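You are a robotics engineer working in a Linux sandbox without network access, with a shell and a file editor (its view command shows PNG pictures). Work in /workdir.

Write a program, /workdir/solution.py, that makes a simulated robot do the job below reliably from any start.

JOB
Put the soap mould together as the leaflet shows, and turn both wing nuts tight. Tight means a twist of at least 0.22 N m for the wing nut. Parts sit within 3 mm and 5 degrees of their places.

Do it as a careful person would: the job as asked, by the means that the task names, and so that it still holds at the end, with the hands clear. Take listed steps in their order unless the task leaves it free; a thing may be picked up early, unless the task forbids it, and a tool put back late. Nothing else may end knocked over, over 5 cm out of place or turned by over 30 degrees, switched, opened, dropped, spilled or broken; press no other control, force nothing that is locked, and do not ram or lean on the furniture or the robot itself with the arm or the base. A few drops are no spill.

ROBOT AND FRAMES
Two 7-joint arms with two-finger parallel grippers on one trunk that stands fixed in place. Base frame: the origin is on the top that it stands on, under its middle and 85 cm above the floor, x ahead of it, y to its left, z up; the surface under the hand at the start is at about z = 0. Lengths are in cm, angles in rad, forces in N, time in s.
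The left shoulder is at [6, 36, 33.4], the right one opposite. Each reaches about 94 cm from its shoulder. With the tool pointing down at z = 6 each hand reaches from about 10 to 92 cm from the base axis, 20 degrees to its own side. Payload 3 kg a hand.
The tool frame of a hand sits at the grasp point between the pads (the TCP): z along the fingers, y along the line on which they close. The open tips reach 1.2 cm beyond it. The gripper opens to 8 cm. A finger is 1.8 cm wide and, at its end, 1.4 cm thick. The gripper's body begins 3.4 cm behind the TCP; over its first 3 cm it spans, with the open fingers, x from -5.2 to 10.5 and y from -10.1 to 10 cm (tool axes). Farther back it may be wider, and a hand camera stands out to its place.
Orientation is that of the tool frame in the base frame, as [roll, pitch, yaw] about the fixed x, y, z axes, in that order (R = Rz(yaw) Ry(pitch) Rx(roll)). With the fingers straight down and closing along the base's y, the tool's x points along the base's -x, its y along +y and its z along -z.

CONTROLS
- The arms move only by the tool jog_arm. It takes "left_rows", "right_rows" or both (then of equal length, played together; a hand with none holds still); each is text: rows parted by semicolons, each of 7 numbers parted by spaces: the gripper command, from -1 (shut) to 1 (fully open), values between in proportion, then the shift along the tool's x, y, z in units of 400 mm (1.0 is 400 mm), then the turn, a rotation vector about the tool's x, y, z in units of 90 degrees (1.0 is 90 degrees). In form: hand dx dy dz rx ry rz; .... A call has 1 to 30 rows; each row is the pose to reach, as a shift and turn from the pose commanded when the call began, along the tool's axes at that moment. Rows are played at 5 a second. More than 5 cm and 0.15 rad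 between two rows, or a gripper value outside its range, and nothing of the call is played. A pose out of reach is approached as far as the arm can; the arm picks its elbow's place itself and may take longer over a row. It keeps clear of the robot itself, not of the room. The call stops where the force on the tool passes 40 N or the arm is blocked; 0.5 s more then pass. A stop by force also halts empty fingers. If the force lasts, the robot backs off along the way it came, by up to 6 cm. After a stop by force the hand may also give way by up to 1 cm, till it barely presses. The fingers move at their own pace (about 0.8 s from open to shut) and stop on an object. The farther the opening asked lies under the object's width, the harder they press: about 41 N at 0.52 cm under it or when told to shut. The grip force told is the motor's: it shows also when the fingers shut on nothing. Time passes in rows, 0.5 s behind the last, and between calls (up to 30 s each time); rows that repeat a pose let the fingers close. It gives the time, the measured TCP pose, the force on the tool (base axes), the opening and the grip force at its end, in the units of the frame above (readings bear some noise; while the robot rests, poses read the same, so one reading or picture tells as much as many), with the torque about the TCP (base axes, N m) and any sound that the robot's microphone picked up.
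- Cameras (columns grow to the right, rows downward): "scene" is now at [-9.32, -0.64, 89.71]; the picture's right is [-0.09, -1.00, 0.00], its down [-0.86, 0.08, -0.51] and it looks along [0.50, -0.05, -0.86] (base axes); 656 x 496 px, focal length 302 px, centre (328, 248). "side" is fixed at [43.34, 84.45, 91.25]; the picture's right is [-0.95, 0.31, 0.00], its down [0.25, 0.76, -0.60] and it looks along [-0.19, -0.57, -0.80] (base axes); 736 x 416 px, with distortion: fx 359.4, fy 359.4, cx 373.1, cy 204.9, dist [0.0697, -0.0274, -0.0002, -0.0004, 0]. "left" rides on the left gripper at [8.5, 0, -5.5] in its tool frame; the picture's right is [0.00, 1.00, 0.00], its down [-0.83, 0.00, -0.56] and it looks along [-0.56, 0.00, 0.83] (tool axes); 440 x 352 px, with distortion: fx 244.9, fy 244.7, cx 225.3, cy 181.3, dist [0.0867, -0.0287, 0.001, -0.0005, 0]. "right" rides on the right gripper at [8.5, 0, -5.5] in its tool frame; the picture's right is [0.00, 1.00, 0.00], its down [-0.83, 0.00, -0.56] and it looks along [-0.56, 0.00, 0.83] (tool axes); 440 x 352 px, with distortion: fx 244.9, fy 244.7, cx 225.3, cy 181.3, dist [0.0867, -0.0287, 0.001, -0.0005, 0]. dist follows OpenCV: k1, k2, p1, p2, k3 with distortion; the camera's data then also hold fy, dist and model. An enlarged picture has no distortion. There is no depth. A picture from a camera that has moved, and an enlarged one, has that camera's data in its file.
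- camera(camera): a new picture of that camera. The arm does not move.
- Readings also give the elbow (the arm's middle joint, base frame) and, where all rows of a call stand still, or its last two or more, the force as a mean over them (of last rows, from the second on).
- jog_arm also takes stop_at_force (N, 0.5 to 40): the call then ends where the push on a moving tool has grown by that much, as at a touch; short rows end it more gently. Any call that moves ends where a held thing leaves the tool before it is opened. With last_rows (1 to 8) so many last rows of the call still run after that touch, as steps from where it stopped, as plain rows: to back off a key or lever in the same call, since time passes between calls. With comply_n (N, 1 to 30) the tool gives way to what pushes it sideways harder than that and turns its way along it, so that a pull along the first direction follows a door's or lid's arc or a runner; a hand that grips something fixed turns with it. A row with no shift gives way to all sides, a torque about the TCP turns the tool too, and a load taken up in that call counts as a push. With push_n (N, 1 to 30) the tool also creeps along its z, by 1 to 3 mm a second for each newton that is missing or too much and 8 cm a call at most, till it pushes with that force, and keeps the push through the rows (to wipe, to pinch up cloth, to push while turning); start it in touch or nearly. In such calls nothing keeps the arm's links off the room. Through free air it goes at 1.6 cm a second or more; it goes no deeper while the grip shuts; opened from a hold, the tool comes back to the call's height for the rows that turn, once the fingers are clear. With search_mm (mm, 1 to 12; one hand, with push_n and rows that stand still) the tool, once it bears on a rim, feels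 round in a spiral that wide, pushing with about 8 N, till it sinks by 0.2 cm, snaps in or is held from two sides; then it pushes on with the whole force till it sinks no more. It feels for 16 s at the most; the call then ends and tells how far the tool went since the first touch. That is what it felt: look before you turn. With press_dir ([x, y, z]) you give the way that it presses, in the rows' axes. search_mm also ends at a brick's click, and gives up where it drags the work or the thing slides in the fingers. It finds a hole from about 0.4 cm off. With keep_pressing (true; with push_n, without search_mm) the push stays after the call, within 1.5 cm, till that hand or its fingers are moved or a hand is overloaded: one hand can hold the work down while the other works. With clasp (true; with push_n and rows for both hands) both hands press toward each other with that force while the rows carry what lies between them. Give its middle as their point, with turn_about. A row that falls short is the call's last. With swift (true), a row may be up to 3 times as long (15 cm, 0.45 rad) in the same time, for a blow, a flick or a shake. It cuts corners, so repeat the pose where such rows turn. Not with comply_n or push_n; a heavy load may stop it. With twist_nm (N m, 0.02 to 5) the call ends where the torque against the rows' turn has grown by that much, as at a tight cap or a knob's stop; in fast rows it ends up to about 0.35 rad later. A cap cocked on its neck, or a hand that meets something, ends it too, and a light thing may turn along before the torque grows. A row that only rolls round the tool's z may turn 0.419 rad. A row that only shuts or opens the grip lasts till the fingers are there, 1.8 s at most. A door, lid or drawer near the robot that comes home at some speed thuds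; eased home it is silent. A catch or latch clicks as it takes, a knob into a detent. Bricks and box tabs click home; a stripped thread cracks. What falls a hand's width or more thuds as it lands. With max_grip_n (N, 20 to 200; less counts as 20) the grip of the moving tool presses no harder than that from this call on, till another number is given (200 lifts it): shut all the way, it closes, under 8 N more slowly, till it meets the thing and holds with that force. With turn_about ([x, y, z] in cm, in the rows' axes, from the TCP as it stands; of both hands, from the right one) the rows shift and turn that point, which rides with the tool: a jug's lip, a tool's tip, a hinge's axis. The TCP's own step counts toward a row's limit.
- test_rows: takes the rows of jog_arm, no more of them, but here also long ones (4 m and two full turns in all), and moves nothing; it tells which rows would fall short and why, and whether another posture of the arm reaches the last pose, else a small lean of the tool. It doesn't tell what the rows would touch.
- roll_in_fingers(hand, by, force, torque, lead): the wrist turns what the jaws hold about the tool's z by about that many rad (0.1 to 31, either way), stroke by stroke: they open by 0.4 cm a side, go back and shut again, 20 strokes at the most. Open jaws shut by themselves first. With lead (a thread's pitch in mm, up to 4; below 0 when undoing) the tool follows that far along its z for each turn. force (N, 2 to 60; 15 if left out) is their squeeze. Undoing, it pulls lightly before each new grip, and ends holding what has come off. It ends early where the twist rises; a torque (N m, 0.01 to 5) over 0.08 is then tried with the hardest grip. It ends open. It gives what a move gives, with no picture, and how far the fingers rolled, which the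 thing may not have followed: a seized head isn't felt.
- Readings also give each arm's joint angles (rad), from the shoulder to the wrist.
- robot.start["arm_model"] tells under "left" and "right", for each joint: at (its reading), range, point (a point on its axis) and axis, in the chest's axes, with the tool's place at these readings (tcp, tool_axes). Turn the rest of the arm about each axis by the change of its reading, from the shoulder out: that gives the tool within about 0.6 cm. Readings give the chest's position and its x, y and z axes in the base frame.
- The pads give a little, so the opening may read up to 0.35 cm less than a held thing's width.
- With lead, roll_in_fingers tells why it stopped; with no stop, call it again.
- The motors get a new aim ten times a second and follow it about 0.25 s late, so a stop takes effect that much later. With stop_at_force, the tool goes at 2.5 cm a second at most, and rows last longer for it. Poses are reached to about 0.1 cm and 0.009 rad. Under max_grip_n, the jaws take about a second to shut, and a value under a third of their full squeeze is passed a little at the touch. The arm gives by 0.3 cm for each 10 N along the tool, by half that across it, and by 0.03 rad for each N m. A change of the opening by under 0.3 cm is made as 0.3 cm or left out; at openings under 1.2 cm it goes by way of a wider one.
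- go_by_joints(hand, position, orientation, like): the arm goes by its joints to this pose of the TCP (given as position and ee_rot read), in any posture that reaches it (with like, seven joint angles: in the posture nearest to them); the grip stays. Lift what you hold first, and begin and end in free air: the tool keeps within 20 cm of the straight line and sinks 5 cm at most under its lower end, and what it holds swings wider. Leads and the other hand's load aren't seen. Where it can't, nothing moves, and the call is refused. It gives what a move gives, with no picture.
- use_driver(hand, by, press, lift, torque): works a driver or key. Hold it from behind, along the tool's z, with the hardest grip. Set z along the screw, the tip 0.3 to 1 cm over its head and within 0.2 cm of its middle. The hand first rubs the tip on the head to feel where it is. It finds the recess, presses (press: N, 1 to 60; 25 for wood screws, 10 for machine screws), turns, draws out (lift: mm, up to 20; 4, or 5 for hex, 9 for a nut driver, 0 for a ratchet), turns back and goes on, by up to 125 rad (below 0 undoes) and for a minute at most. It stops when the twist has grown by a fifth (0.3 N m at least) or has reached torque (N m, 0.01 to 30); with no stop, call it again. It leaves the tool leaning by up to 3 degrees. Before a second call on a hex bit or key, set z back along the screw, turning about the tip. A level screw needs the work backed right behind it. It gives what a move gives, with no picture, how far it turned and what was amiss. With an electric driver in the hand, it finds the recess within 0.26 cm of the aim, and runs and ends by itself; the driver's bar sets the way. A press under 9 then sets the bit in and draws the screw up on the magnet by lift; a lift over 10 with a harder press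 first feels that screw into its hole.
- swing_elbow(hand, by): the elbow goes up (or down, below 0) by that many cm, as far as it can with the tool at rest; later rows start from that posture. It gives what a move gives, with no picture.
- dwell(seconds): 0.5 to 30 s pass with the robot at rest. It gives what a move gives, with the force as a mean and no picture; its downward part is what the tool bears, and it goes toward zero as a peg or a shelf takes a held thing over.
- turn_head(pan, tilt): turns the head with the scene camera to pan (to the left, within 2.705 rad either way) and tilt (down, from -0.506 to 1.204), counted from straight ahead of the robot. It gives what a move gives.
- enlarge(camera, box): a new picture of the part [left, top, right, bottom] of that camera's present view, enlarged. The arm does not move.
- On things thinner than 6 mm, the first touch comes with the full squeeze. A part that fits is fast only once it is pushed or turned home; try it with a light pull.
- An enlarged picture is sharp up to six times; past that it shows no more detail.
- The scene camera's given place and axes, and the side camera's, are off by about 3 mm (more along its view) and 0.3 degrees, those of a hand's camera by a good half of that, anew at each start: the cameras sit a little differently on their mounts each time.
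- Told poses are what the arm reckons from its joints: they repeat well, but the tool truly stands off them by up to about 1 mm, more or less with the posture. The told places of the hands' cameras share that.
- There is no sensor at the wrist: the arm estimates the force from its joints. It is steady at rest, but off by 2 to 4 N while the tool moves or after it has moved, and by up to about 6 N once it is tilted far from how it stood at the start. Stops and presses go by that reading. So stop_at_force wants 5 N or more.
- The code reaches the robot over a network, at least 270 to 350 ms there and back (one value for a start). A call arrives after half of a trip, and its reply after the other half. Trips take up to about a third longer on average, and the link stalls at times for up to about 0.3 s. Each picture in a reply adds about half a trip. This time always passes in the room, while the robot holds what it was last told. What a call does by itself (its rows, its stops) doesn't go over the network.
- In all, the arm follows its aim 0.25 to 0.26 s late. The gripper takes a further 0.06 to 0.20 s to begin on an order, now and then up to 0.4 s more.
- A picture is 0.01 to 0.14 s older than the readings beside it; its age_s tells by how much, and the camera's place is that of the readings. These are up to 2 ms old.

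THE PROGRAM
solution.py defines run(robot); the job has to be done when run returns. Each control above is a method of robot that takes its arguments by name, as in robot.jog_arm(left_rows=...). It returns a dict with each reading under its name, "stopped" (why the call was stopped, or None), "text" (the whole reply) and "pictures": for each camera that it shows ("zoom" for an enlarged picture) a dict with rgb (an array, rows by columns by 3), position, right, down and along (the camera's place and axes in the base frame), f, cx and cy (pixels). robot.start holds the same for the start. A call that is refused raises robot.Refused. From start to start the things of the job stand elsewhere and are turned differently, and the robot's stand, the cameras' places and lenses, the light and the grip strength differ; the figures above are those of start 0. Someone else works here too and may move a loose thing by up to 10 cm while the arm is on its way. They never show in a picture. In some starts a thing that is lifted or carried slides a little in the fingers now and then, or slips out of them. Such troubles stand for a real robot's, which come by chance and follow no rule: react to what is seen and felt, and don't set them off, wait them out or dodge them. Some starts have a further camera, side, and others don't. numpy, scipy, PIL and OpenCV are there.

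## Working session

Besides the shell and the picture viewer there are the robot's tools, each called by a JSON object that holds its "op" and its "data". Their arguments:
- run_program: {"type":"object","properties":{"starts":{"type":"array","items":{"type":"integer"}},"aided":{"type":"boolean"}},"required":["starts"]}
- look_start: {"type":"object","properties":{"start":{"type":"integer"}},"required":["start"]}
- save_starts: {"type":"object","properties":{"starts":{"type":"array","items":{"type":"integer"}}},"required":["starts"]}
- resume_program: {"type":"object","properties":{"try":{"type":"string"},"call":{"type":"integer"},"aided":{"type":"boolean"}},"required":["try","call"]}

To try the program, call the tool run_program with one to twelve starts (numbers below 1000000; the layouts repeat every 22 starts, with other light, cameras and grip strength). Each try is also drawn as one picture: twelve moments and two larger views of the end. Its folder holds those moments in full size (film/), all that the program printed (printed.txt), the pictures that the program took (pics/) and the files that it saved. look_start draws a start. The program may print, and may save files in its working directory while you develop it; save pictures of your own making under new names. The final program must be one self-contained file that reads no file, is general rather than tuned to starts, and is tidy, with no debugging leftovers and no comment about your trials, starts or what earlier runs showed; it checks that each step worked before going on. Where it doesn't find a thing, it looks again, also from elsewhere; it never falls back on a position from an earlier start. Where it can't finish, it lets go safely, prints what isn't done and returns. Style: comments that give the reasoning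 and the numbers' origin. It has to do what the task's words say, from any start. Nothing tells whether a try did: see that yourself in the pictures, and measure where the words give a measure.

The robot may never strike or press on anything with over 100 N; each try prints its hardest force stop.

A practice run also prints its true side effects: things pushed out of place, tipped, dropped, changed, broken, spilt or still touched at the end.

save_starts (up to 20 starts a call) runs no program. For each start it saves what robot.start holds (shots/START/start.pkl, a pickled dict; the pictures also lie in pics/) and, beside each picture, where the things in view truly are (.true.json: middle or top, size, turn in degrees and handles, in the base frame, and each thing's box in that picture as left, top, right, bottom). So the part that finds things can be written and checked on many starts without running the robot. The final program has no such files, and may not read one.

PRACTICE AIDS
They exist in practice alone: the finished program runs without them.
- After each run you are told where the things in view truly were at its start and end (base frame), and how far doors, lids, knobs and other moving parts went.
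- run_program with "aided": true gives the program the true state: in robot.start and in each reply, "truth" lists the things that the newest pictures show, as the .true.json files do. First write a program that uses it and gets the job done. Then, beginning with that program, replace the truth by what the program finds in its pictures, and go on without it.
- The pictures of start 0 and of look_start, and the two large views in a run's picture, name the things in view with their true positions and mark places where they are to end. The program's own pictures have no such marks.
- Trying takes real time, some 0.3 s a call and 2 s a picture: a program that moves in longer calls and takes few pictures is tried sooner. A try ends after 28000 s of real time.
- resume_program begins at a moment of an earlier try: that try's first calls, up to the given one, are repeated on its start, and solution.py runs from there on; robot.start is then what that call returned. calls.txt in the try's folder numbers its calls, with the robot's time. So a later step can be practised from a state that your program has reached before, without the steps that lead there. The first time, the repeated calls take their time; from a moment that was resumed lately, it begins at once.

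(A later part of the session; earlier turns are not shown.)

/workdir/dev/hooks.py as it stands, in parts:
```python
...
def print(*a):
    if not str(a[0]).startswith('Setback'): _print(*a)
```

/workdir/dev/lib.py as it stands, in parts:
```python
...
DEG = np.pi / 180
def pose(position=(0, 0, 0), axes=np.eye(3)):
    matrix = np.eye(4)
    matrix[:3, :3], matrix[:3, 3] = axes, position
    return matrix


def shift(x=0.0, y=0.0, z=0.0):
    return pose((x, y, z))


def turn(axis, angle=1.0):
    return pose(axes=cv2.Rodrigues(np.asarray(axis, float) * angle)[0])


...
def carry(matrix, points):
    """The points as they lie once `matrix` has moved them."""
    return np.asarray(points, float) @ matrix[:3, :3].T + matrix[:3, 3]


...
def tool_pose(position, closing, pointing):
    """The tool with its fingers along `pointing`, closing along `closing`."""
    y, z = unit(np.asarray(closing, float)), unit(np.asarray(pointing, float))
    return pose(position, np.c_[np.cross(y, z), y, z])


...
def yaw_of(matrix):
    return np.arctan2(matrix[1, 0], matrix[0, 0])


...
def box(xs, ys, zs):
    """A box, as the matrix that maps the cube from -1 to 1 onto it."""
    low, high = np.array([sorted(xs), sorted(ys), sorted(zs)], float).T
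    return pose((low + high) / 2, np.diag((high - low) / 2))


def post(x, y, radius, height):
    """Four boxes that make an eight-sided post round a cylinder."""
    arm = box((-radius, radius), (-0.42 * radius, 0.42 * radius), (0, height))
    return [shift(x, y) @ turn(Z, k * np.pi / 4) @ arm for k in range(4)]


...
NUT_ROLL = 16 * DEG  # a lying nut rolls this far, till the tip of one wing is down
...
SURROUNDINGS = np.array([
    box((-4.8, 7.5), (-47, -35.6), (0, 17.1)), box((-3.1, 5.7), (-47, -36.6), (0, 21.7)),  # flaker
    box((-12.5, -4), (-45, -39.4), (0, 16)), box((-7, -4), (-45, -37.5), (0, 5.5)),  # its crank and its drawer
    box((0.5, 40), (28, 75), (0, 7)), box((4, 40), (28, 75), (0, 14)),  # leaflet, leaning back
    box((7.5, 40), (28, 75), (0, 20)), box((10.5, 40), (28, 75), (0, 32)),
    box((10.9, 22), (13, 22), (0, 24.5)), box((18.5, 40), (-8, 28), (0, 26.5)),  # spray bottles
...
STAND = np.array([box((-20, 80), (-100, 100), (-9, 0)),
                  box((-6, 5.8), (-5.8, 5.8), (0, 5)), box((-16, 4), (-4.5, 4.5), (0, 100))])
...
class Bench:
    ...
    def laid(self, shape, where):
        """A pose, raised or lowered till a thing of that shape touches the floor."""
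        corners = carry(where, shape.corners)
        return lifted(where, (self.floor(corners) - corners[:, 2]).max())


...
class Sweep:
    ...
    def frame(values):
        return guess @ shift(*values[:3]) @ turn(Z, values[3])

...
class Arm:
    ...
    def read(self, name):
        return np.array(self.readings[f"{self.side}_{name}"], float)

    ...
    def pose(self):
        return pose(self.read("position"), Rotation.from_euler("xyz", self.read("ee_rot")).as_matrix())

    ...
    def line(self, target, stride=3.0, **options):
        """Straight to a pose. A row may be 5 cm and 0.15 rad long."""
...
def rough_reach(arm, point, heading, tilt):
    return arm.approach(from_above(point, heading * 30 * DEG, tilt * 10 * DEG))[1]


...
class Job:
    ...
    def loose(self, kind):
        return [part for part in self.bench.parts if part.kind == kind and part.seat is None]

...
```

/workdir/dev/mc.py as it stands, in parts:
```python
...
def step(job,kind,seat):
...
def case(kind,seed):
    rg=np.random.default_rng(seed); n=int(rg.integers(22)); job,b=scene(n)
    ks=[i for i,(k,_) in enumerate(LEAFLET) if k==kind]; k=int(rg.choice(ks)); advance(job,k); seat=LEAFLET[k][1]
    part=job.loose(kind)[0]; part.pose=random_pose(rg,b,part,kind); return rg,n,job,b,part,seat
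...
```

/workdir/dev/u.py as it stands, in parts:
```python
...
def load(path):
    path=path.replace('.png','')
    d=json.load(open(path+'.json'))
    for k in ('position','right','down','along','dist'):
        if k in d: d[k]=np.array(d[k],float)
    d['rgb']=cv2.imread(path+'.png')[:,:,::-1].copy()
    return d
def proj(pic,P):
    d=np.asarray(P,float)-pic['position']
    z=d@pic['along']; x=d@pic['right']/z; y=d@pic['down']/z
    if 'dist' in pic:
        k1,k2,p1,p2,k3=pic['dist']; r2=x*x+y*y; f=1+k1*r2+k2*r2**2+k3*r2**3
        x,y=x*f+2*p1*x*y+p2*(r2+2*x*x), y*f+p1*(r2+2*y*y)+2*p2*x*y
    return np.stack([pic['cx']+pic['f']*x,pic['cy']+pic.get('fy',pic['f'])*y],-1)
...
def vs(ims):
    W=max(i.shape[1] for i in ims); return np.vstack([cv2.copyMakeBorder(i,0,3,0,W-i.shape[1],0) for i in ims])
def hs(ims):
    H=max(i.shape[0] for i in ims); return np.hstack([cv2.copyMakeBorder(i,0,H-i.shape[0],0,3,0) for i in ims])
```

```bash
cd /workdir && cat dev/pl.py dev/tile.py; for s in 165 167 170; do echo == $s; ls runs/046_start$s/pics | grep png | tail -n 24 | tr '\n' ' '; echo; done
```

```text
from ds import *
import mock0,os
def setup(n):
    f=f'/workdir/dev/cache_{n}.pkl'
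    if not os.path.exists(f):
        d=cal(n); job=Job(mock0.Mock(n)); b=job.bench; b.frame=d['frame']; b.parts=bench_of(d).parts
        groups={}
        for t,s,p in d['pics']:
            if t[0]=='part': groups.setdefault((t[1],tuple(t[2])),[]).append(p)
        for (kind,m),ps in groups.items():
            w,q=recognise(kind,ps,np.array(m),b); w[2,3]+=(b.floor(carry(w,SHAPES[kind].corners))-carry(w,SHAPES[kind].corners)[:,2]).max(); b.parts.append(Part(kind,w))
        for k,t in d['parts']:
            if k=='clamp block' and not any(np.linalg.norm(p.middle-t['centre'])<1.5 for p in b.parts): b.parts.append(Part(k,guess_of(k,t)))
        pickle.dump((b.frame,[(p.kind,p.pose) for p in b.parts]),open(f,'wb'))
    job=Job(mock0.Mock(n)); job.bench.frame,ps=pickle.load(open(f,'rb')); job.bench.parts=[Part(*p) for p in ps]
    for p in job.bench.parts:
        if p.kind=='wing nut' and abs(p.pose[2,2])<.2 and abs(p.pose[2,0])<.05:
            p.pose=p.pose@turn(Z,NUT_ROLL*int(os.environ.get('R',1))); c=carry(p.pose,p.shape.corners); p.pose[2,3]+=(job.bench.floor(c)-c[:,2]).max()
    return job,job.bench
tl=lambda T: round(np.arctan2(T[2,0],-T[2,2])/DEG)
def why(b,part,T,w):
    ob=b.boxes((part,)); out=[]
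    c=np.min([[clearance(ob[:,None],h[None]) for h in lifted(T,z)@hand_boxes(opening_for(w))] for z in(0,1.5,3,5)],0)
    for nm,cc,o in(('f',c[:6],0),('b',c[6:],6)):
        i,j=np.unravel_index(cc.argmin(),cc.shape); out.append(f"{nm}{i+o}:{cc.min():.2f}@{(ob[j][:3,3]-b.frame[:3,3]).round().astype(int).tolist()}")
    return ' '.join(out)
def show(p):
    if p is None: return 'NONE'
    t=p.part.pose@p.grasp.tool; u=p.target@p.grasp.tool
    return f"{p.arm.side[0]} c{p.cost:.1f} s{p.grasp.tool[0,3]:.1f} w{p.grasp.width} tilt {tl(t)}->{tl(u)} up{p.target[2,2]:.2f} at {p.target[:2,3].round()}"
def advance(job,upto):
    """seat the first `upto` steps without planning"""
    b=job.bench
    for kind,seat in LEAFLET[:upto]:
        p=max(job.loose(kind),key=lambda p:p.middle[1]); p.pose,p.seat=b.frame@seat,seat
def diag(job,part,targets,n=30):
    b=job.bench; ways=ways_to_hold(b,part,part.pose); print(' ways',len(ways)); out=[]
    for c,g in sorted(ways,key=lambda w:w[0])[:n]:
        T=part.pose@g.tool
        rs=[(len(a.chain.postures(T)),round(float(a.posture(lifted(T,6),None,T)[1]),1)) for a in (job.left,job.right)]
        s=f"  c{c:.1f} at{g.tool[:3,3]} w{g.width} tilt{tl(T)} yaw{yaw_of(T)/DEG:.0f} LR{rs}"
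        for e,t in targets[:4]:
            U=t@g.tool; cr=crowding(b.boxes((part,)),[U],[g.width])[0]
            s+=' | '+(why(b,part,U,g.width) if cr==np.inf else f"{U[:2,3].round()} "+str([(len(a.chain.postures(U)),round(float(a.posture(lifted(U,8),None,U)[1]),1)) for a in (job.left,job.right)]))
        print(s)
import json
def scene(n,sign=1,R=1):
    """bench from the truth of shots/n; lying nuts' axis sign is a guess"""
    T={}
    for f in sorted(glob.glob(f'/workdir/shots/{n}/pics/*.true.json')):
        for t in json.load(open(f))['things']: T[(t['name'],tuple(t['centre']))]=t
    cd=max([t['centre'] for t in T.values() if t['name']=='cross divider'],key=lambda c:c[1])
    job=Job(mock0.Mock(n)); b=job.bench; b.frame=shift(cd[0]+1.45,cd[1]+23.07)
    b.parts=[Part(k,b.frame@s) for k,s in SLOTS]
    for t in T.values():
        k=t['name']
        if k in('wing nut','clamp block'):
            tilt=t.get('tilt',0); w=pose(t['centre'])@turn(Z,t['yaw']*DEG)@turn(X,sign*tilt*DEG)
            if k=='wing nut' and abs(tilt-90)<4: w=w@turn(Z,R*NUT_ROLL)
            w=w@pose(-SHAPES[k].middle); c=carry(w,SHAPES[k].corners); w[2,3]+=(b.floor(c)-c[:,2]).max()
            b.parts.append(Part(k,w))
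    return job,b
import sys,cv2,numpy as np
# tile.py out ncols [rot180] files...
out=sys.argv[1]; n=int(sys.argv[2]); fs=sys.argv[3:]
rot=False
if fs[0]=='rot': rot=True; fs=fs[1:]
sc=1
if fs[0].startswith('s='): sc=float(fs[0][2:]); fs=fs[1:]
ims=[cv2.imread(f) for f in fs]
if rot: ims=[i[::-1,::-1] for i in ims]
if sc!=1: ims=[cv2.resize(i,None,fx=sc,fy=sc,interpolation=cv2.INTER_AREA if sc<1 else cv2.INTER_CUBIC) for i in ims]
H=max(i.shape[0] for i in ims); W=max(i.shape[1] for i in ims)
while len(ims)%n: ims.append(np.zeros((H,W,3),np.uint8))
ims=[cv2.copyMakeBorder(i,0,H-i.shape[0],0,W-i.shape[1],0) for i in ims]
cv2.imwrite(out,np.vstack([np.hstack(ims[k:k+n]) for k in range(0,len(ims),n)]))
== 165
668_zoom.png 670_zoom.png 673_zoom.png 682_zoom.png 684_zoom.png 689_zoom.png 698_zoom.png 700_zoom.png 704_zoom.png 714_zoom.png 716_zoom.png 720_zoom.png 729_zoom.png 731_zoom.png 735_zoom.png 745_zoom.png 747_zoom.png 751_zoom.png 761_zoom.png 764_zoom.png 767_zoom.png 770_zoom.png 773_zoom.png 775_zoom.png 
== 167
398_zoom.png 406_zoom.png 408_zoom.png 410_zoom.png 416_zoom.png 420_zoom.png 493_zoom.png 498_zoom.png 511_zoom.png 513_zoom.png 515_zoom.png 517_zoom.png 520_zoom.png 521_zoom.png 522_zoom.png 523_zoom.png 526_zoom.png 529_zoom.png 532_zoom.png 534_zoom.png 537_zoom.png 539_zoom.png 542_zoom.png 545_zoom.png 
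== 170
368_zoom.png 378_zoom.png 380_zoom.png 382_zoom.png 387_zoom.png 396_zoom.png 475_zoom.png 485_zoom.png 488_zoom.png 490_zoom.png 493_zoom.png 495_zoom.png 497_zoom.png 498_zoom.png 499_zoom.png 500_zoom.png 502_zoom.png 505_zoom.png 507_zoom.png 510_zoom.png 514_zoom.png 517_zoom.png 522_zoom.png 525_zoom.png 
```

```bash
cd /workdir && a=runs/046_start165/pics; b=runs/046_start167/pics; c=runs/046_start170/pics; python dev/tile.py /tmp/a.png 4 $a/668_zoom.png $a/682_zoom.png $a/729_zoom.png $a/775_zoom.png $b/511_zoom.png $b/526_zoom.png $b/529_zoom.png $b/545_zoom.png $c/485_zoom.png $c/505_zoom.png $c/507_zoom.png $c/525_zoom.png; sed -n 560,718p runs/046_start165/calls.txt | awk '{printf "%s:%s ", $1, substr($4,1,3)}'
```

```text
560:jog 561:jog 562:jog 563:jog 564:jog 565:go_ 566:enl 567:go_ 568:enl 569:jog 570:go_ 571:enl 572:jog 573:jog 574:jog 575:jog 576:jog 577:jog 578:go_ 579:enl 580:go_ 581:go_ 582:enl 583:jog 584:go_ 585:go_ 586:enl 587:jog 588:jog 589:jog 590:jog 591:jog 592:jog 593:go_ 594:enl 595:go_ 596:enl 597:jog 598:go_ 599:go_ 600:enl 601:jog 602:jog 603:jog 604:jog 605:jog 606:jog 607:jog 608:jog 609:go_ 610:enl 611:go_ 612:enl 613:jog 614:go_ 615:enl 616:jog 617:jog 618:jog 619:jog 620:jog 621:jog 622:go_ 623:go_ 624:enl 625:go_ 626:enl 627:jog 628:go_ 629:go_ 630:enl 631:jog 632:jog 633:jog 634:jog 635:jog 636:jog 637:go_ 638:go_ 639:enl 640:go_ 641:enl 642:jog 643:go_ 644:go_ 645:enl 646:jog 647:jog 648:jog 649:jog 650:jog 651:jog 652:go_ 653:go_ 654:enl 655:go_ 656:enl 657:jog 658:go_ 659:go_ 660:enl 661:jog 662:jog 663:jog 664:jog 665:jog 666:jog 667:go_ 668:go_ 669:enl 670:go_ 671:enl 672:jog 673:go_ 674:go_ 675:enl 676:jog 677:jog 678:jog 679:jog 680:jog 681:jog 682:go_ 683:go_ 684:enl 685:go_ 686:enl 687:jog 688:go_ 689:go_ 690:enl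 691:jog 692:jog 693:jog 694:jog 695:jog 696:jog 697:jog 698:go_ 699:go_ 700:enl 701:go_ 702:go_ 703:enl 704:go_ 705:enl 706:go_ 707:go_ 708:enl 709:jog 710:go_ 711:enl 712:go_ 713:enl 714:jog 715:jog 716:go_ 717:go_ 718:go_ 
```

View /tmp/a.png

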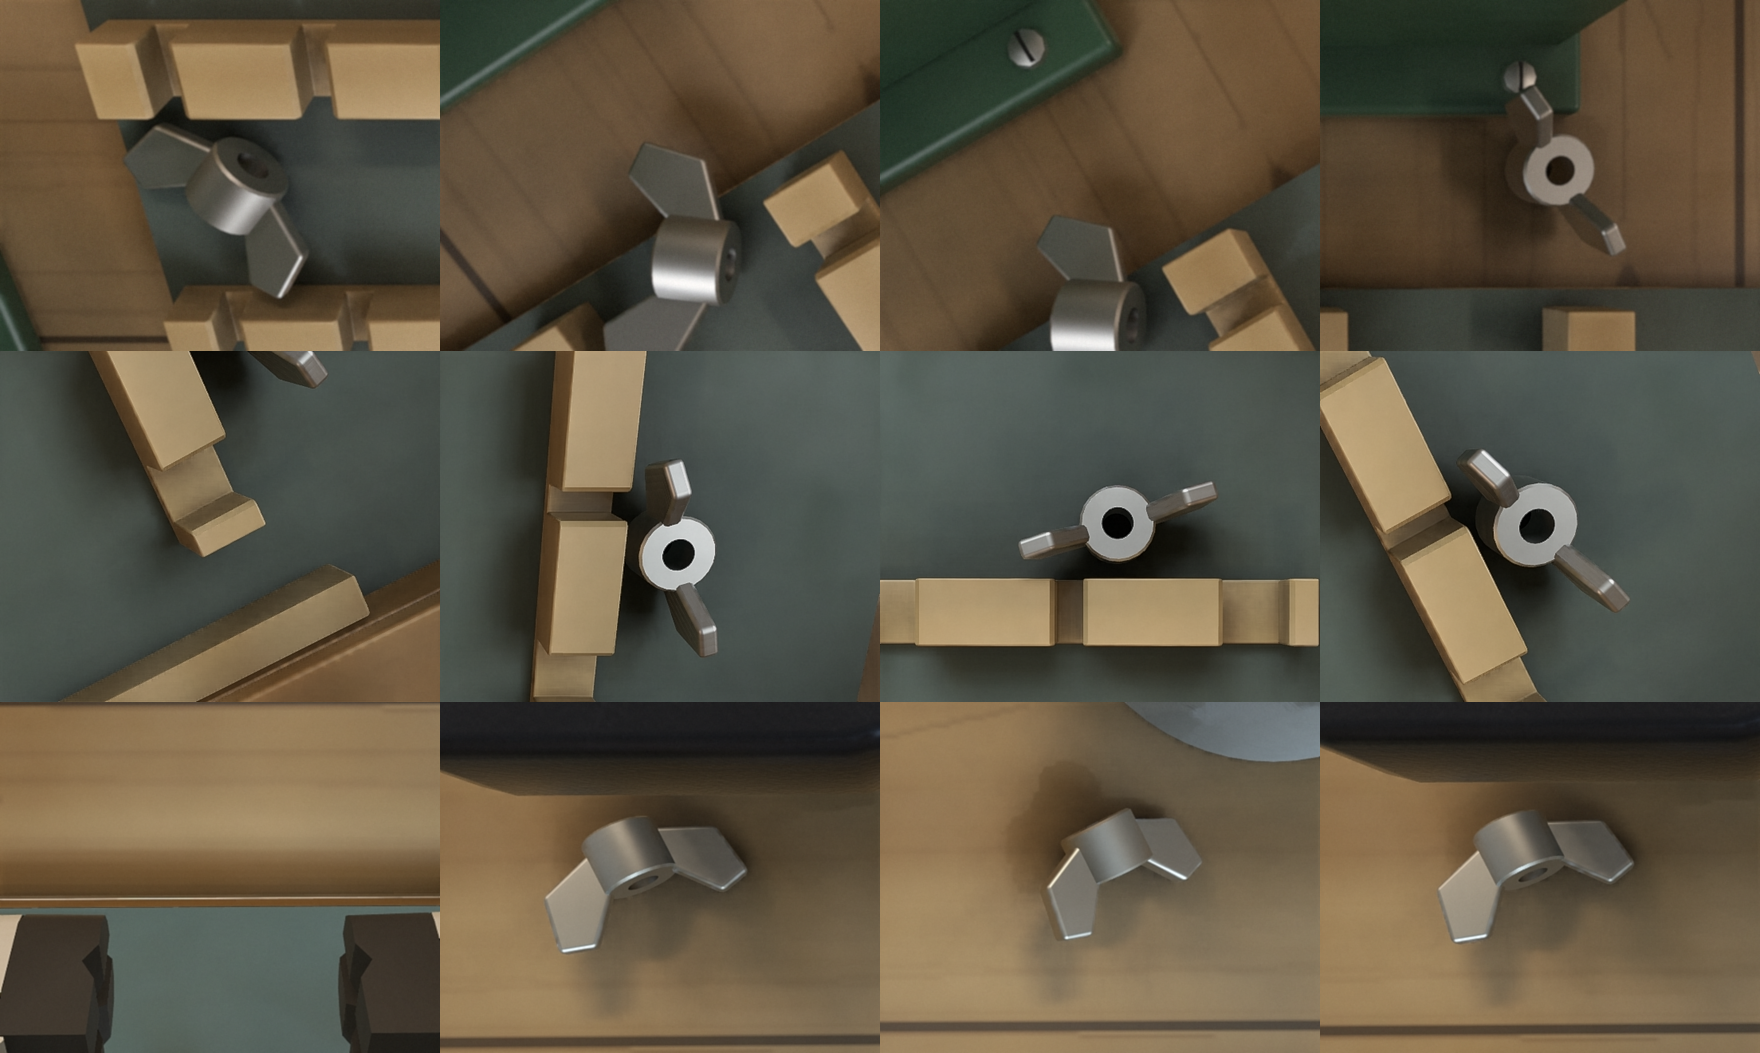

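```bash
cd /workdir && cat > dev/mc2.py <<'E'
"""mc2.py first last : can a nut at a random pose be picked up (after drags)?"""
from mc import *
for seed in (range(int(sys.argv[1]),int(sys.argv[2])) if sys.argv[1]!='=' else map(int,sys.argv[2:])):
    kind='wing nut'; rg,n,job,b,part,seat=case(kind,seed); t0=time.time(); line=[]
    for q in job.loose(kind)[1:]: b.parts.remove(q)
    head=f"{seed} L{n} base {b.frame[0,3]:.0f} {b.frame[1,3]:.0f} rel {(part.middle-b.frame[:3,3])[0]:.1f} {(part.middle-b.frame[:3,3])[1]:.1f} {'UP' if part.pose[2,2]>.9 else 'LY'} yaw {yaw_of(part.pose)/DEG:.0f}"
    for _ in range(6):
        how,p=step(job,kind,seat); line.append(how+(f"({p.cost:.0f})" if p else ''))
        if how!='drag': break
        part.visited.append(part.pose)
        w=pose((p.target-part.pose)[:3,3]*rg.uniform(.75,1))@part.pose; m=carry(w,part.shape.middle)
        w=pose(m)@turn(Z,rg.normal()*.12)@pose(-m)@w
        if abs(w[2,2])<.7: w=tool_pose(m,Z,w[:3,2]*(1,1,0))@turn(Z,rg.choice([-1,1])*NUT_ROLL)@pose(-part.shape.middle)
        part.pose=b.laid(part.shape,w)
    print('OK  ' if how in('fit','via') else 'FAIL',head,' '.join(line),f'{time.time()-t0:.0f}s',flush=True); rough_reach.cache_clear()
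E
mkdir -p /tmp/base && cat dev/src/*.py > /tmp/base/lib.py && cp dev/mc2.py /tmp/base/ && (cd /tmp/base; export PYTHONPATH=/tmp/base:/workdir/dev OMP_NUM_THREADS=1 OPENBLAS_NUM_THREADS=1; timeout 500 python mc2.py 0 60 > o1 2>&1 & timeout 500 python mc2.py 60 120 > o2 2>&1; wait; cat o1 o2 | sort | cut -c1-120)
```

```text
    from ds import *
    from ds import *
    from lib import *
    from lib import *
    from mc import *
    from mc import *
    from pl import *
    from pl import *
    import cv2
    import cv2
  File "/tmp/base/mc2.py", line 2, in <module>
  File "/tmp/base/mc2.py", line 2, in <module>
  File "/workdir/dev/ds.py", line 3, in <module>
  File "/workdir/dev/ds.py", line 3, in <module>
  File "/workdir/dev/lib.py", line 19, in <module>
  File "/workdir/dev/lib.py", line 19, in <module>
  File "/workdir/dev/mc.py", line 2, in <module>
  File "/workdir/dev/mc.py", line 2, in <module>
  File "/workdir/dev/pl.py", line 1, in <module>
  File "/workdir/dev/pl.py", line 1, in <module>
ModuleNotFoundError: No module named 'cv2'
ModuleNotFoundError: No module named 'cv2'
Traceback (most recent call last):
Traceback (most recent call last):
```

```bash
cd /workdir && cat dev/u.py dev/x2.py | head -90; ls shots | tr '\n' ' '; ls shots/0/pics; python - <<'E'
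import json,glob
T={}
for f in sorted(glob.glob('/workdir/shots/0/pics/*.true.json')):
    for t in json.load(open(f))['things']: T[t['name']]=t
for k,t in T.items(): print(k,{a:b for a,b in t.items() if a not in('name','box')})
E
```

```text
import json,cv2,numpy as np
def load(path):
    path=path.replace('.png','')
    d=json.load(open(path+'.json'))
    for k in ('position','right','down','along','dist'):
        if k in d: d[k]=np.array(d[k],float)
    d['rgb']=cv2.imread(path+'.png')[:,:,::-1].copy()
    return d
def proj(pic,P):
    d=np.asarray(P,float)-pic['position']
    z=d@pic['along']; x=d@pic['right']/z; y=d@pic['down']/z
    if 'dist' in pic:
        k1,k2,p1,p2,k3=pic['dist']; r2=x*x+y*y; f=1+k1*r2+k2*r2**2+k3*r2**3
        x,y=x*f+2*p1*x*y+p2*(r2+2*x*x), y*f+p1*(r2+2*y*y)+2*p2*x*y
    return np.stack([pic['cx']+pic['f']*x,pic['cy']+pic.get('fy',pic['f'])*y],-1)
def ray(pic,u,v):
    d=pic['along']+pic['right']*(u-pic['cx'])/pic['f']+pic['down']*(v-pic['cy'])/pic.get('fy',pic['f'])
    return d/np.linalg.norm(d)
def rect(pic,o,a,b,ra,rb,ppc=50,grid=True,gamma=1):
    A,Bv=np.meshgrid(np.arange(ra[0],ra[1],1/ppc),np.arange(rb[1],rb[0],-1/ppc))
    P=np.array(o)+A[...,None]*np.array(a)+Bv[...,None]*np.array(b)
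    uv=(proj(pic,P)-0.5).astype(np.float32)
    im=cv2.remap(pic['rgb'],uv[...,0],uv[...,1],cv2.INTER_CUBIC)[:,:,::-1].copy()
    if gamma!=1: im=(255*(im/255.)**gamma).astype(np.uint8)
    if grid:
        ov=im.copy()
        for t in range(int(np.ceil(ra[0])),int(ra[1])+1):
            x=int(round((t-ra[0])*ppc)); cv2.line(ov,(x,0),(x,im.shape[0]),(0,255,0),1); cv2.putText(im,str(t),(x+2,12),0,.4,(0,255,255),1)
        for t in range(int(np.ceil(rb[0])),int(rb[1])+1):
            y=int(round((rb[1]-t)*ppc)); cv2.line(ov,(0,y),(im.shape[1],y),(0,255,0),1); cv2.putText(im,str(t),(2,y-2),0,.4,(0,255,255),1)
        im=cv2.addWeighted(im,.75,ov,.25,0)
    return im
def vs(ims):
    W=max(i.shape[1] for i in ims); return np.vstack([cv2.copyMakeBorder(i,0,3,0,W-i.shape[1],0) for i in ims])
def hs(ims):
    H=max(i.shape[0] for i in ims); return np.hstack([cv2.copyMakeBorder(i,0,H-i.shape[0],0,3,0) for i in ims])
def _try(job,f):
    job.left.errand = job.right.errand = None
    try: f()
    except Setback as s: job.recover(s)
def _assemble(job):
    global ways_to_hold
    b=job.bench
    fakes=[Part(kind,b.frame@seat) for kind,seat in LEAFLET[:10]]
    boxes=b.boxes
    b.boxes=lambda without=(): np.concatenate([boxes(without)]+[p.boxes for p in fakes])
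    for k,nut in enumerate(job.loose('wing nut')):
        seat=LEAFLET[10+k][1]
        def d():
            plan=plan_drag(job.arms,nut)
            if plan: drag(plan); job.confirm(nut)
        def via(plan):
            if plan: take(plan); set_down(plan.arm,plan.target); job.confirm(nut)
            else: log('take NONE')
        for _ in range(2):
            if nut in b.parts: _try(job,d)
        if nut not in b.parts: continue
        if k==0 and abs(nut.pose[2,2])<.5:
            lies=[l for l in ways_to_lie('wing nut')[0] if abs(l[2,2]+.545)<.02]
            _try(job,lambda: via(plan_move(job.arms,nut,[(0,pose(s)@turn(Z,y*30*DEG)@l) for s in free_spots(b,nut) for y in range(12) for l in lies],STEEPEST)))
            if nut in b.parts: _try(job,d)
        for _ in range(4):
            if nut in b.parts and nut.pose[2,2]<.9: _try(job,lambda: via(plan_detour(job.arms,nut,seat)))
        if nut in b.parts and nut.pose[2,2]>.9:
            w=ways_to_hold; old=nut.pose
            ways_to_hold=lambda bench,part,where: [x for x in w(bench,part,where) if x[1].width==1.6 or where is not old]
            plan=plan_detour(job.arms,nut,seat); ways_to_hold=w
            _try(job,lambda: via(plan))
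            if nut in b.parts: _try(job,d)
Job.assemble=_assemble
Job.inspect=lambda job: None
0 1 10 11 12 13 14 15 16 17 18 19 2 20 21 3 4 5 6 7 8 9 000_left.json
000_left.png
000_left.true.json
000_right.json
000_right.png
000_right.true.json
000_scene.json
000_scene.png
000_scene.true.json
000_side.json
000_side.png
000_side.true.json
mould side {'centre': [28.3, 21.0, 3.7], 'size': [21.0, 1.2, 5.0], 'yaw': 0.0, 'tilt': 0, 'foot_top_z': [1.2, 6.2]}
long divider {'centre': [28.3, 24.9, 3.7], 'size': [16.3, 0.4, 5.0], 'yaw': 0.0, 'tilt': 0, 'foot_top_z': [1.2, 6.2]}
mould end {'centre': [30.3, -17.0, 3.4], 'size': [15.0, 1.2, 4.4], 'yaw': 0.0, 'tilt': 0, 'foot_top_z': [1.2, 5.6]}
cross divider {'centre': [30.3, -25.3, 3.4], 'size': [15.0, 0.4, 4.4], 'yaw': 0.0, 'tilt': 0, 'foot_top_z': [1.2, 5.6]}
clamp block {'centre': [18.1, 5.1, 3.6], 'size': [4.9, 2.6, 5.4], 'yaw': -90.0, 'tilt': 0, 'foot_top_z': [0.9, 6.3]}
wing nut {'centre': [17.0, -14.3, 1.7], 'size': [4.2, 1.6, 2.1], 'yaw': -103.0, 'tilt': 90, 'foot_top_z': [0.9, 2.5]}
sprayer pump handle {'centre': [58.0, 7.0, 24.1], 'handles': [[58.0, 7.0, 24.6]], 'moves': 'slides', 'axis': [0.0, 0.0, 1.0], 'now': 0.0, 'shut_open': [0.0, 9.0]}
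shutter crank {'centre': [65.1, -23.0, 38.4], 'handles': [[63.6, -23.0, 36.0]], 'moves': 'turns', 'axis': [1.0, 0.0, 0.0], 'pivot': [68.5, -23.0, 44.0], 'now': 0.0, 'shut_open': [0.0, 360.0]}
stain spray trigger {'centre': [45.3, 20.3, 18.3], 'handles': [[45.0, 20.2, 17.2]], 'moves': 'turns', 'axis': [0.17, -0.98, 0.0], 'pivot': [45.8, 20.3, 21.0], 'now': -0.0, 'shut_open': [0.0, 18.0]}
battery charger plug {'centre': [70.7, -19.0, 14.0], 'size': [3.6, 4.0, 4.3], 'yaw': -90.0, 'tilt': 90, 'foot_top_z': [12.0, 16.0]}
```

```bash
cd /workdir && head -4 dev/ds.py; cat > dev/bg <<'E'
#!/bin/bash
# bg NAME script.py "args1" "args2": runs on a frozen copy of the source, results in /tmp/NAME/o1,o2
d=/tmp/$1; rm -rf $d; mkdir -p $d; cp /workdir/dev/*.py $d/; cat /workdir/dev/${SRC:-src}/*.py > $d/lib.py; sed -i "s#sys.path.insert(0, *'/workdir/dev')##" $d/*.py
cd $d; export PYTHONPATH=$d:$PYTHONPATH OMP_NUM_THREADS=1 OPENBLAS_NUM_THREADS=1
python $2 $3 > o1 2>&1 &
[ -n "$4" ] && python $2 $4 > o2 2>&1
wait; echo done > done
E
chmod +x dev/bg; nohup dev/bg base mc2.py "0 80" "80 160" >/dev/null 2>&1 &
sleep 60; cat /tmp/base/o1 /tmp/base/o2 | cut -c1-130; grep -n "workdir" dev/ds.py dev/mock0.py | head
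```

```text
import sys,pickle,glob,re,time
sys.path.insert(0,'/workdir/dev')
from lib import *
from u import vs,hs
FAIL 0 L18 base 37 3 rel 5.0 -33.8 LY yaw 12 NONE 22s
OK   1 L10 base 37 -2 rel -8.8 -25.7 LY yaw 73 via(13) 23s
OK   2 L18 base 37 3 rel -14.7 16.5 UP yaw -143 fit(2) 0s
OK   80 L19 base 37 -2 rel -14.6 -0.5 LY yaw -123 via(13) 22s
OK   81 L1 base 37 -2 rel -8.3 -28.0 LY yaw 16 drag(-12) via(12) 35s
dev/ds.py:2:sys.path.insert(0,'/workdir/dev')
dev/ds.py:6:DS={int(re.search(r'start(\d+)',f).group(1)):f for f in sorted(glob.glob('/workdir/runs/01[89]_start*/data.pkl'))}
dev/ds.py:53:    f=glob.glob(f'/workdir/dev/src/{f}*')[0]; s=open(f).read(); assert s.count(a)==1,(f,s.count(a),a); open(f,'w').write(s.replace(a,b))
dev/mock0.py:2:sys.path.insert(0,'/workdir/dev')
dev/mock0.py:8:        s.start=pickle.load(open(f'/workdir/shots/{n}/start.pkl','rb')); s.rd={k:v for k,v in s.start.items() if k!='pictures'}
dev/mock0.py:11:        for f in glob.glob(f'/workdir/shots/{n}/**/*.true.json',recursive=True):
dev/mock0.py:38:    for n in sys.argv[1:]: runpy.run_path('/workdir/solution.py')['run'](Mock(int(n)))
```

```bash
cd /workdir && cat > /tmp/g1.py <<'E'
from ds import *
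import u,json
def wire(im,pic,boxes,col,k=1):
    for b in boxes:
        c=carry(b,list(itertools.product((-1,1),repeat=3)))
        for i in range(8):
            for d in (1,2,4):
                if not i&d:
                    P=np.linspace(c[i],c[i|d],30); z=(P-pic['position'])@pic['along']; P=P[z>5]
                    if len(P)>1: cv2.polylines(im,[np.int32(np.clip(u.proj(pic,P)*k,-3000,3000))],False,col,1,cv2.LINE_AA)
F=shift(31.75,3.15); out=[]
for name,box_ in(('side',(230,60,620,340)),('scene',(130,120,520,400))):
    p=u.load(f'/workdir/shots/0/pics/000_{name}.png'); k=2.4
    im=cv2.resize(p['rgb'][:,:,::-1].copy(),None,fx=k,fy=k,interpolation=cv2.INTER_CUBIC)
    wire(im,p,F@SURROUNDINGS[:11],(0,255,0),k); wire(im,p,STAND[1:],(0,0,255),k)
    l,t,r,b=np.int32(np.array(box_)*k); out.append(im[t:b,l:r])
cv2.imwrite('/tmp/a.png',hs(out))
E
PYTHONPATH=dev:$PYTHONPATH python /tmp/g1.py
```

```text
(no output)
```

View /tmp/a.png

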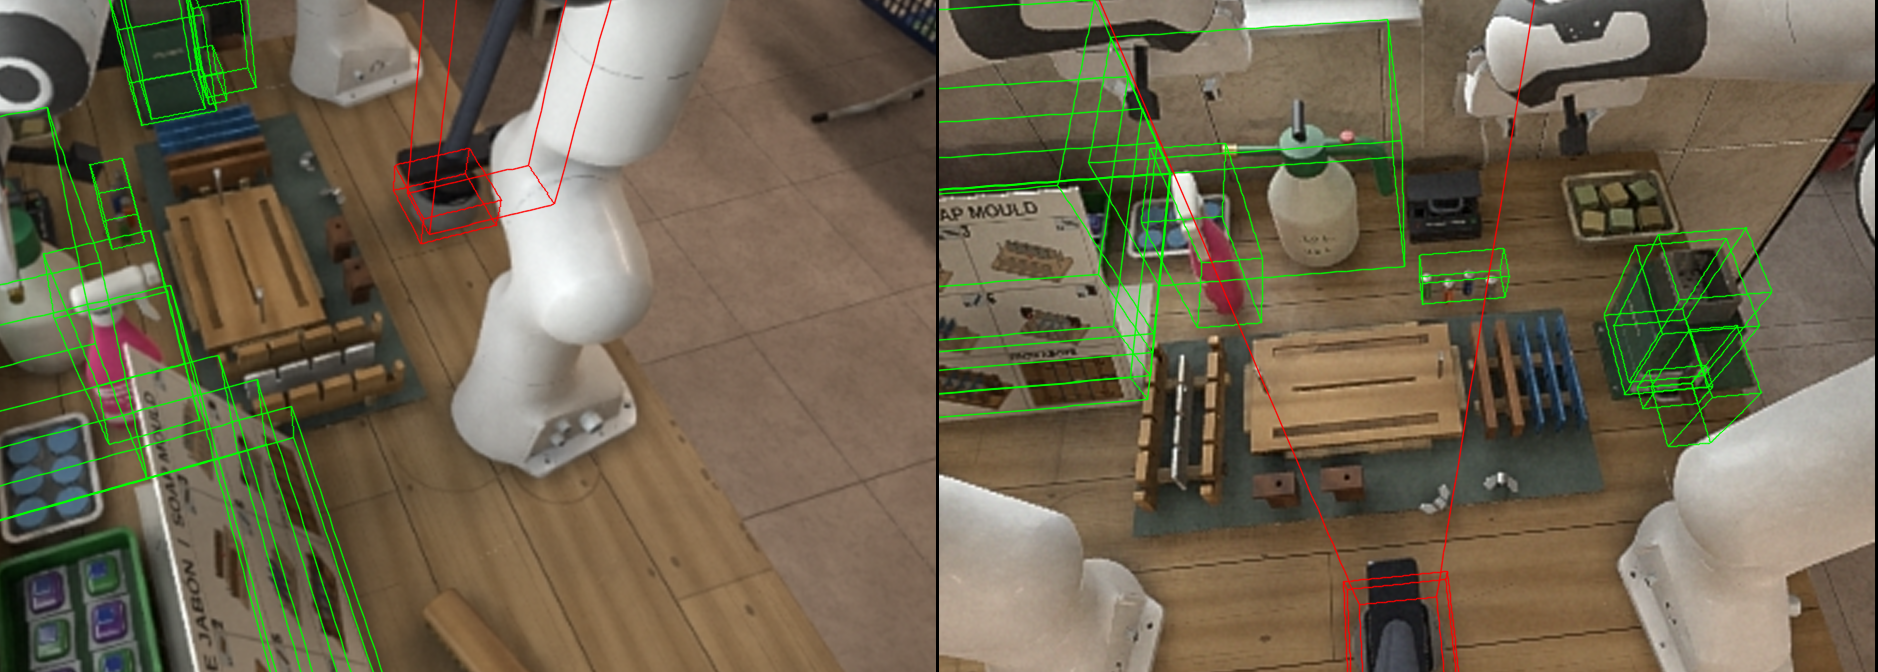

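View /workdir/runs/046_start170/film/11_932s.png

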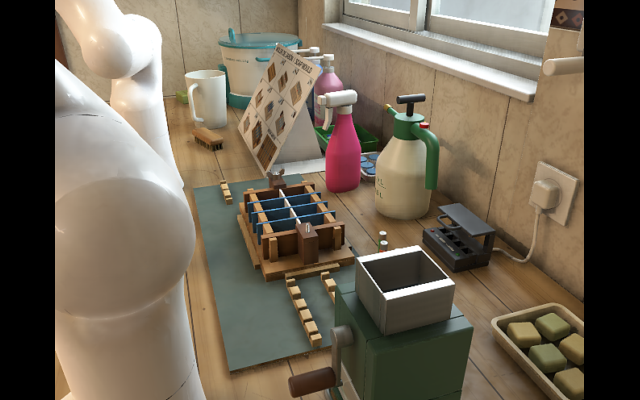

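```bash
cd /workdir && cat > /tmp/g2.py <<'E'
from ds import *
import u,json
# find pictures (any camera) that show the mast's foot large
c=[]
for f in glob.glob('/workdir/runs/04[56]_start*/pics/*_zoom.json')+glob.glob('/workdir/shots/*/pics/000_[slr]*[^e].json')+glob.glob('/workdir/shots/*/pics/000_side.json')+glob.glob('/workdir/runs/00*/pics/*.json'):
    if 'true' in f: continue
    d=json.load(open(f))
    if 'position' not in d: continue
    for k in ('position','right','down','along','dist'):
        if k in d: d[k]=np.array(d[k],float)
    P=np.array([(5,0,9),(0,0,0),(0,0,14)]); z=(P-d['position'])@d['along']
    if z.min()<5: continue
    uv=u.proj(d,P)
    if ((uv>15)&(uv<2*np.array([d['cx'],d['cy']])-15)).all(): c.append((d['f']/z[0],f,d['position'].round()))
c.sort(key=lambda x:-x[0])
seen=[]
for s,f,p in c:
    if all(np.linalg.norm(p-q)>10 for q in seen): seen.append(p); print(round(s,1),f,p)
E
PYTHONPATH=dev:$PYTHONPATH python /tmp/g2.py | head -30; cat /tmp/base/o1 /tmp/base/o2 | wc -l
```

```text
9.0 /workdir/runs/045_start161/pics/324_zoom.json [ 34. -23.   6.]
8.6 /workdir/shots/6/pics/000_scene.json [ 12. -73.  53.]
8.1 /workdir/runs/008_start0/pics/030_right.json [24. -0. 35.]
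8.0 /workdir/shots/17/pics/000_scene.json [ 17. -79.  43.]
7.5 /workdir/shots/19/pics/000_scene.json [ 32. -74.  54.]
7.0 /workdir/shots/10/pics/000_scene.json [ 19. -89.  60.]
6.7 /workdir/shots/2/pics/000_scene.json [  8.  -1. 112.]
6.3 /workdir/shots/13/pics/000_scene.json [ 24. 107.  45.]
5.7 /workdir/shots/15/pics/000_side.json [ -3.   4. 107.]
5.5 /workdir/shots/7/pics/000_side.json [-42.  85.  45.]
5.4 /workdir/shots/6/pics/000_side.json [-30. -29.  90.]
5.3 /workdir/shots/9/pics/000_side.json [  8. 108.  35.]
5.1 /workdir/shots/8/pics/000_side.json [  5. 107.  57.]
4.8 /workdir/shots/2/pics/000_side.json [  8. 119.  35.]
4.8 /workdir/shots/12/pics/000_scene.json [ 52. -16. 115.]
4.6 /workdir/shots/16/pics/000_side.json [-34. -44. 116.]
4.5 /workdir/shots/16/pics/000_scene.json [ 15.  -8. 110.]
4.2 /workdir/shots/5/pics/000_scene.json [ 25. -10. 114.]
4.1 /workdir/shots/20/pics/000_scene.json [-10.   0.  89.]
4.1 /workdir/shots/10/pics/000_side.json [-63. 112.  52.]
4.1 /workdir/shots/17/pics/000_side.json [-28.  78. 119.]
4.0 /workdir/shots/4/pics/000_scene.json [ 20.  -2. 119.]
4.0 /workdir/shots/14/pics/000_side.json [-39.  82. 118.]
4.0 /workdir/shots/3/pics/000_side.json [-51. 121.  65.]
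3.8 /workdir/shots/4/pics/000_side.json [-45. 130.  56.]
3.8 /workdir/shots/21/pics/000_side.json [67. 62. 98.]
3.7 /workdir/shots/20/pics/000_side.json [ 9. 86. 91.]
3.7 /workdir/shots/11/pics/000_side.json [-1. 91. 75.]
3.7 /workdir/shots/13/pics/000_side.json [ -81. -116.   64.]
3.6 /workdir/shots/1/pics/000_side.json [ -68. -122.   74.]
10
```

```bash
cd /workdir && cat > /tmp/g3.py <<'E'
from ds import *
import u
exec(open('/tmp/g1.py').read().split('F=shift')[0].split('import u,json')[1])
fs=[f'shots/{n}/pics/000_{c}' for n,c in((6,'scene'),(17,'scene'),(19,'scene'),(10,'scene'),(2,'scene'),(13,'scene'),(9,'side'),(2,'side'),(7,'side'),(12,'scene'),(16,'scene'),(0,'side'))]
out=[]
for f in fs:
    p=u.load(f); P=np.array([0,0,14.]); s=p['f']/((P-p['position'])@p['along']); k=11/s
    im=cv2.resize(p['rgb'][:,:,::-1].copy(),None,fx=k,fy=k,interpolation=cv2.INTER_CUBIC); wire(im,p,STAND[1:],(0,0,255),k)
    c=np.int32(u.proj(p,P)*k); im=cv2.copyMakeBorder(im,400,400,400,400,0); im=im[c[1]+400-220:c[1]+400+220,c[0]+400-220:c[0]+400+220].copy(); cv2.putText(im,f[6:],(4,16),0,.5,(0,255,255)); out.append(im)
cv2.imwrite('/tmp/a.png',vs([hs(out[i:i+4]) for i in range(0,12,4)]))
E
PYTHONPATH=dev:$PYTHONPATH python /tmp/g3.py
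```

```text
(no output)
```

View /tmp/a.png

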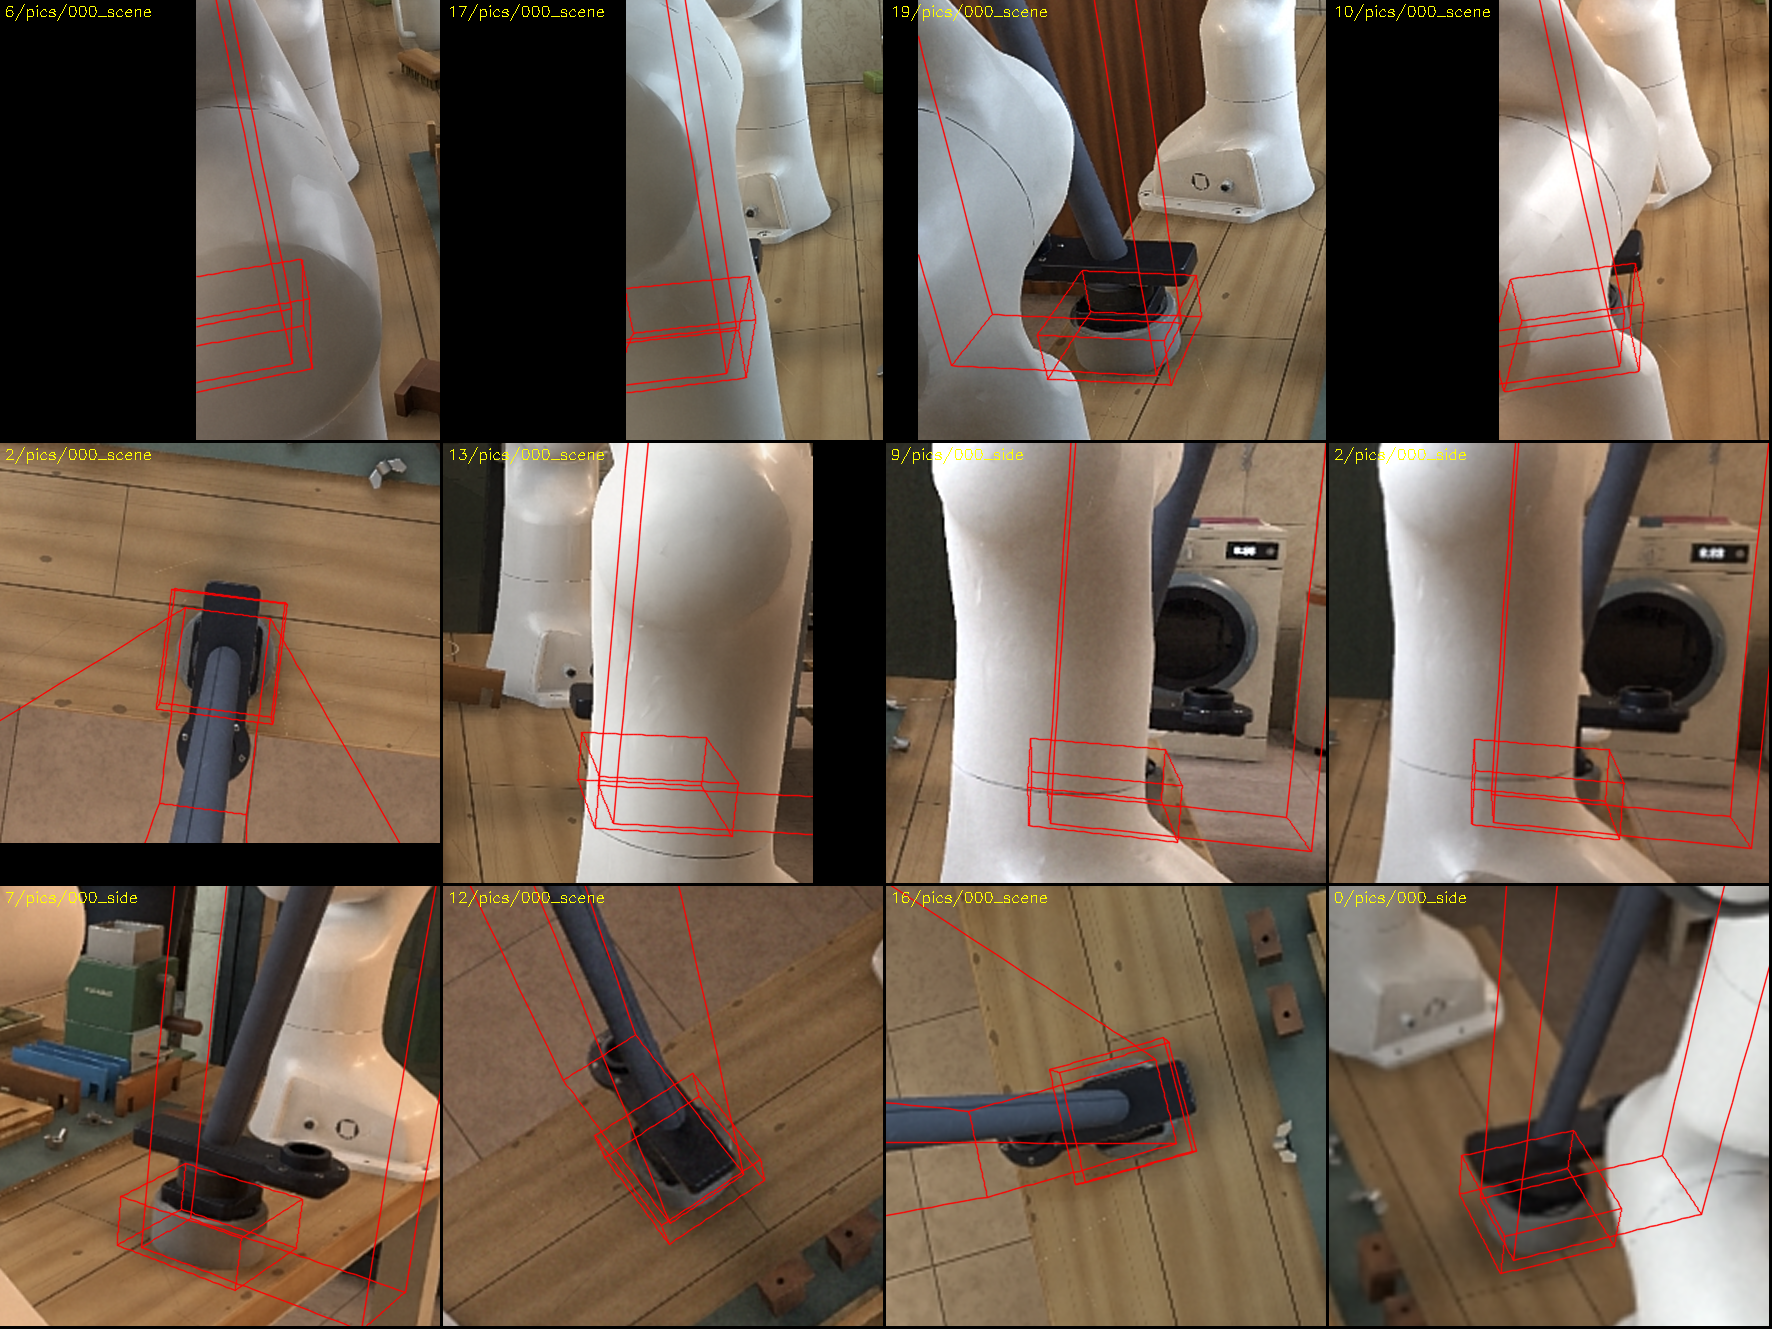

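```bash
cd /workdir && cat > /tmp/g3.py <<'E'
from ds import *
import u
exec(open('/tmp/g1.py').read().split('F=shift')[0].split('import u,json')[1])
M=[*post(0,0,5.0,4),*post(0,0,3.8,8),box((-13,6.2),(-2.5,2.5),(8,10.3)),shift(0,0,10)@turn(Y,-12*DEG)@box((-1.8,1.8),(-1.8,1.8),(0,85))]
M=[M[0],M[2],M[4],M[6]]+M[8:]
fs=[f'shots/{n}/pics/000_{c}' for n,c in((19,'scene'),(2,'scene'),(13,'scene'),(9,'side'),(7,'side'),(16,'scene'))]+['runs/008_start0/pics/030_right','runs/045_start161/pics/324_zoom']
out=[]
for f in fs:
    p=u.load(f); P=np.array([1,0,9.]); s=p['f']/((P-p['position'])@p['along']); k=16/s
    im=cv2.resize(p['rgb'][:,:,::-1].copy(),None,fx=k,fy=k,interpolation=cv2.INTER_CUBIC); im=(255*(im/255.)**.7).astype(np.uint8); wire(im,p,M,(0,0,255),k)
    c=np.int32(u.proj(p,P)*k); im=cv2.copyMakeBorder(im,400,400,400,400,0); im=im[c[1]+400-220:c[1]+400+220,c[0]+400-220:c[0]+400+220].copy(); cv2.putText(im,f[6:],(4,16),0,.5,(0,255,255)); out.append(im)
cv2.imwrite('/tmp/a.png',vs([hs(out[i:i+4]) for i in range(0,8,4)]))
E
PYTHONPATH=dev:$PYTHONPATH python /tmp/g3.py
```

```text
(no output)
```

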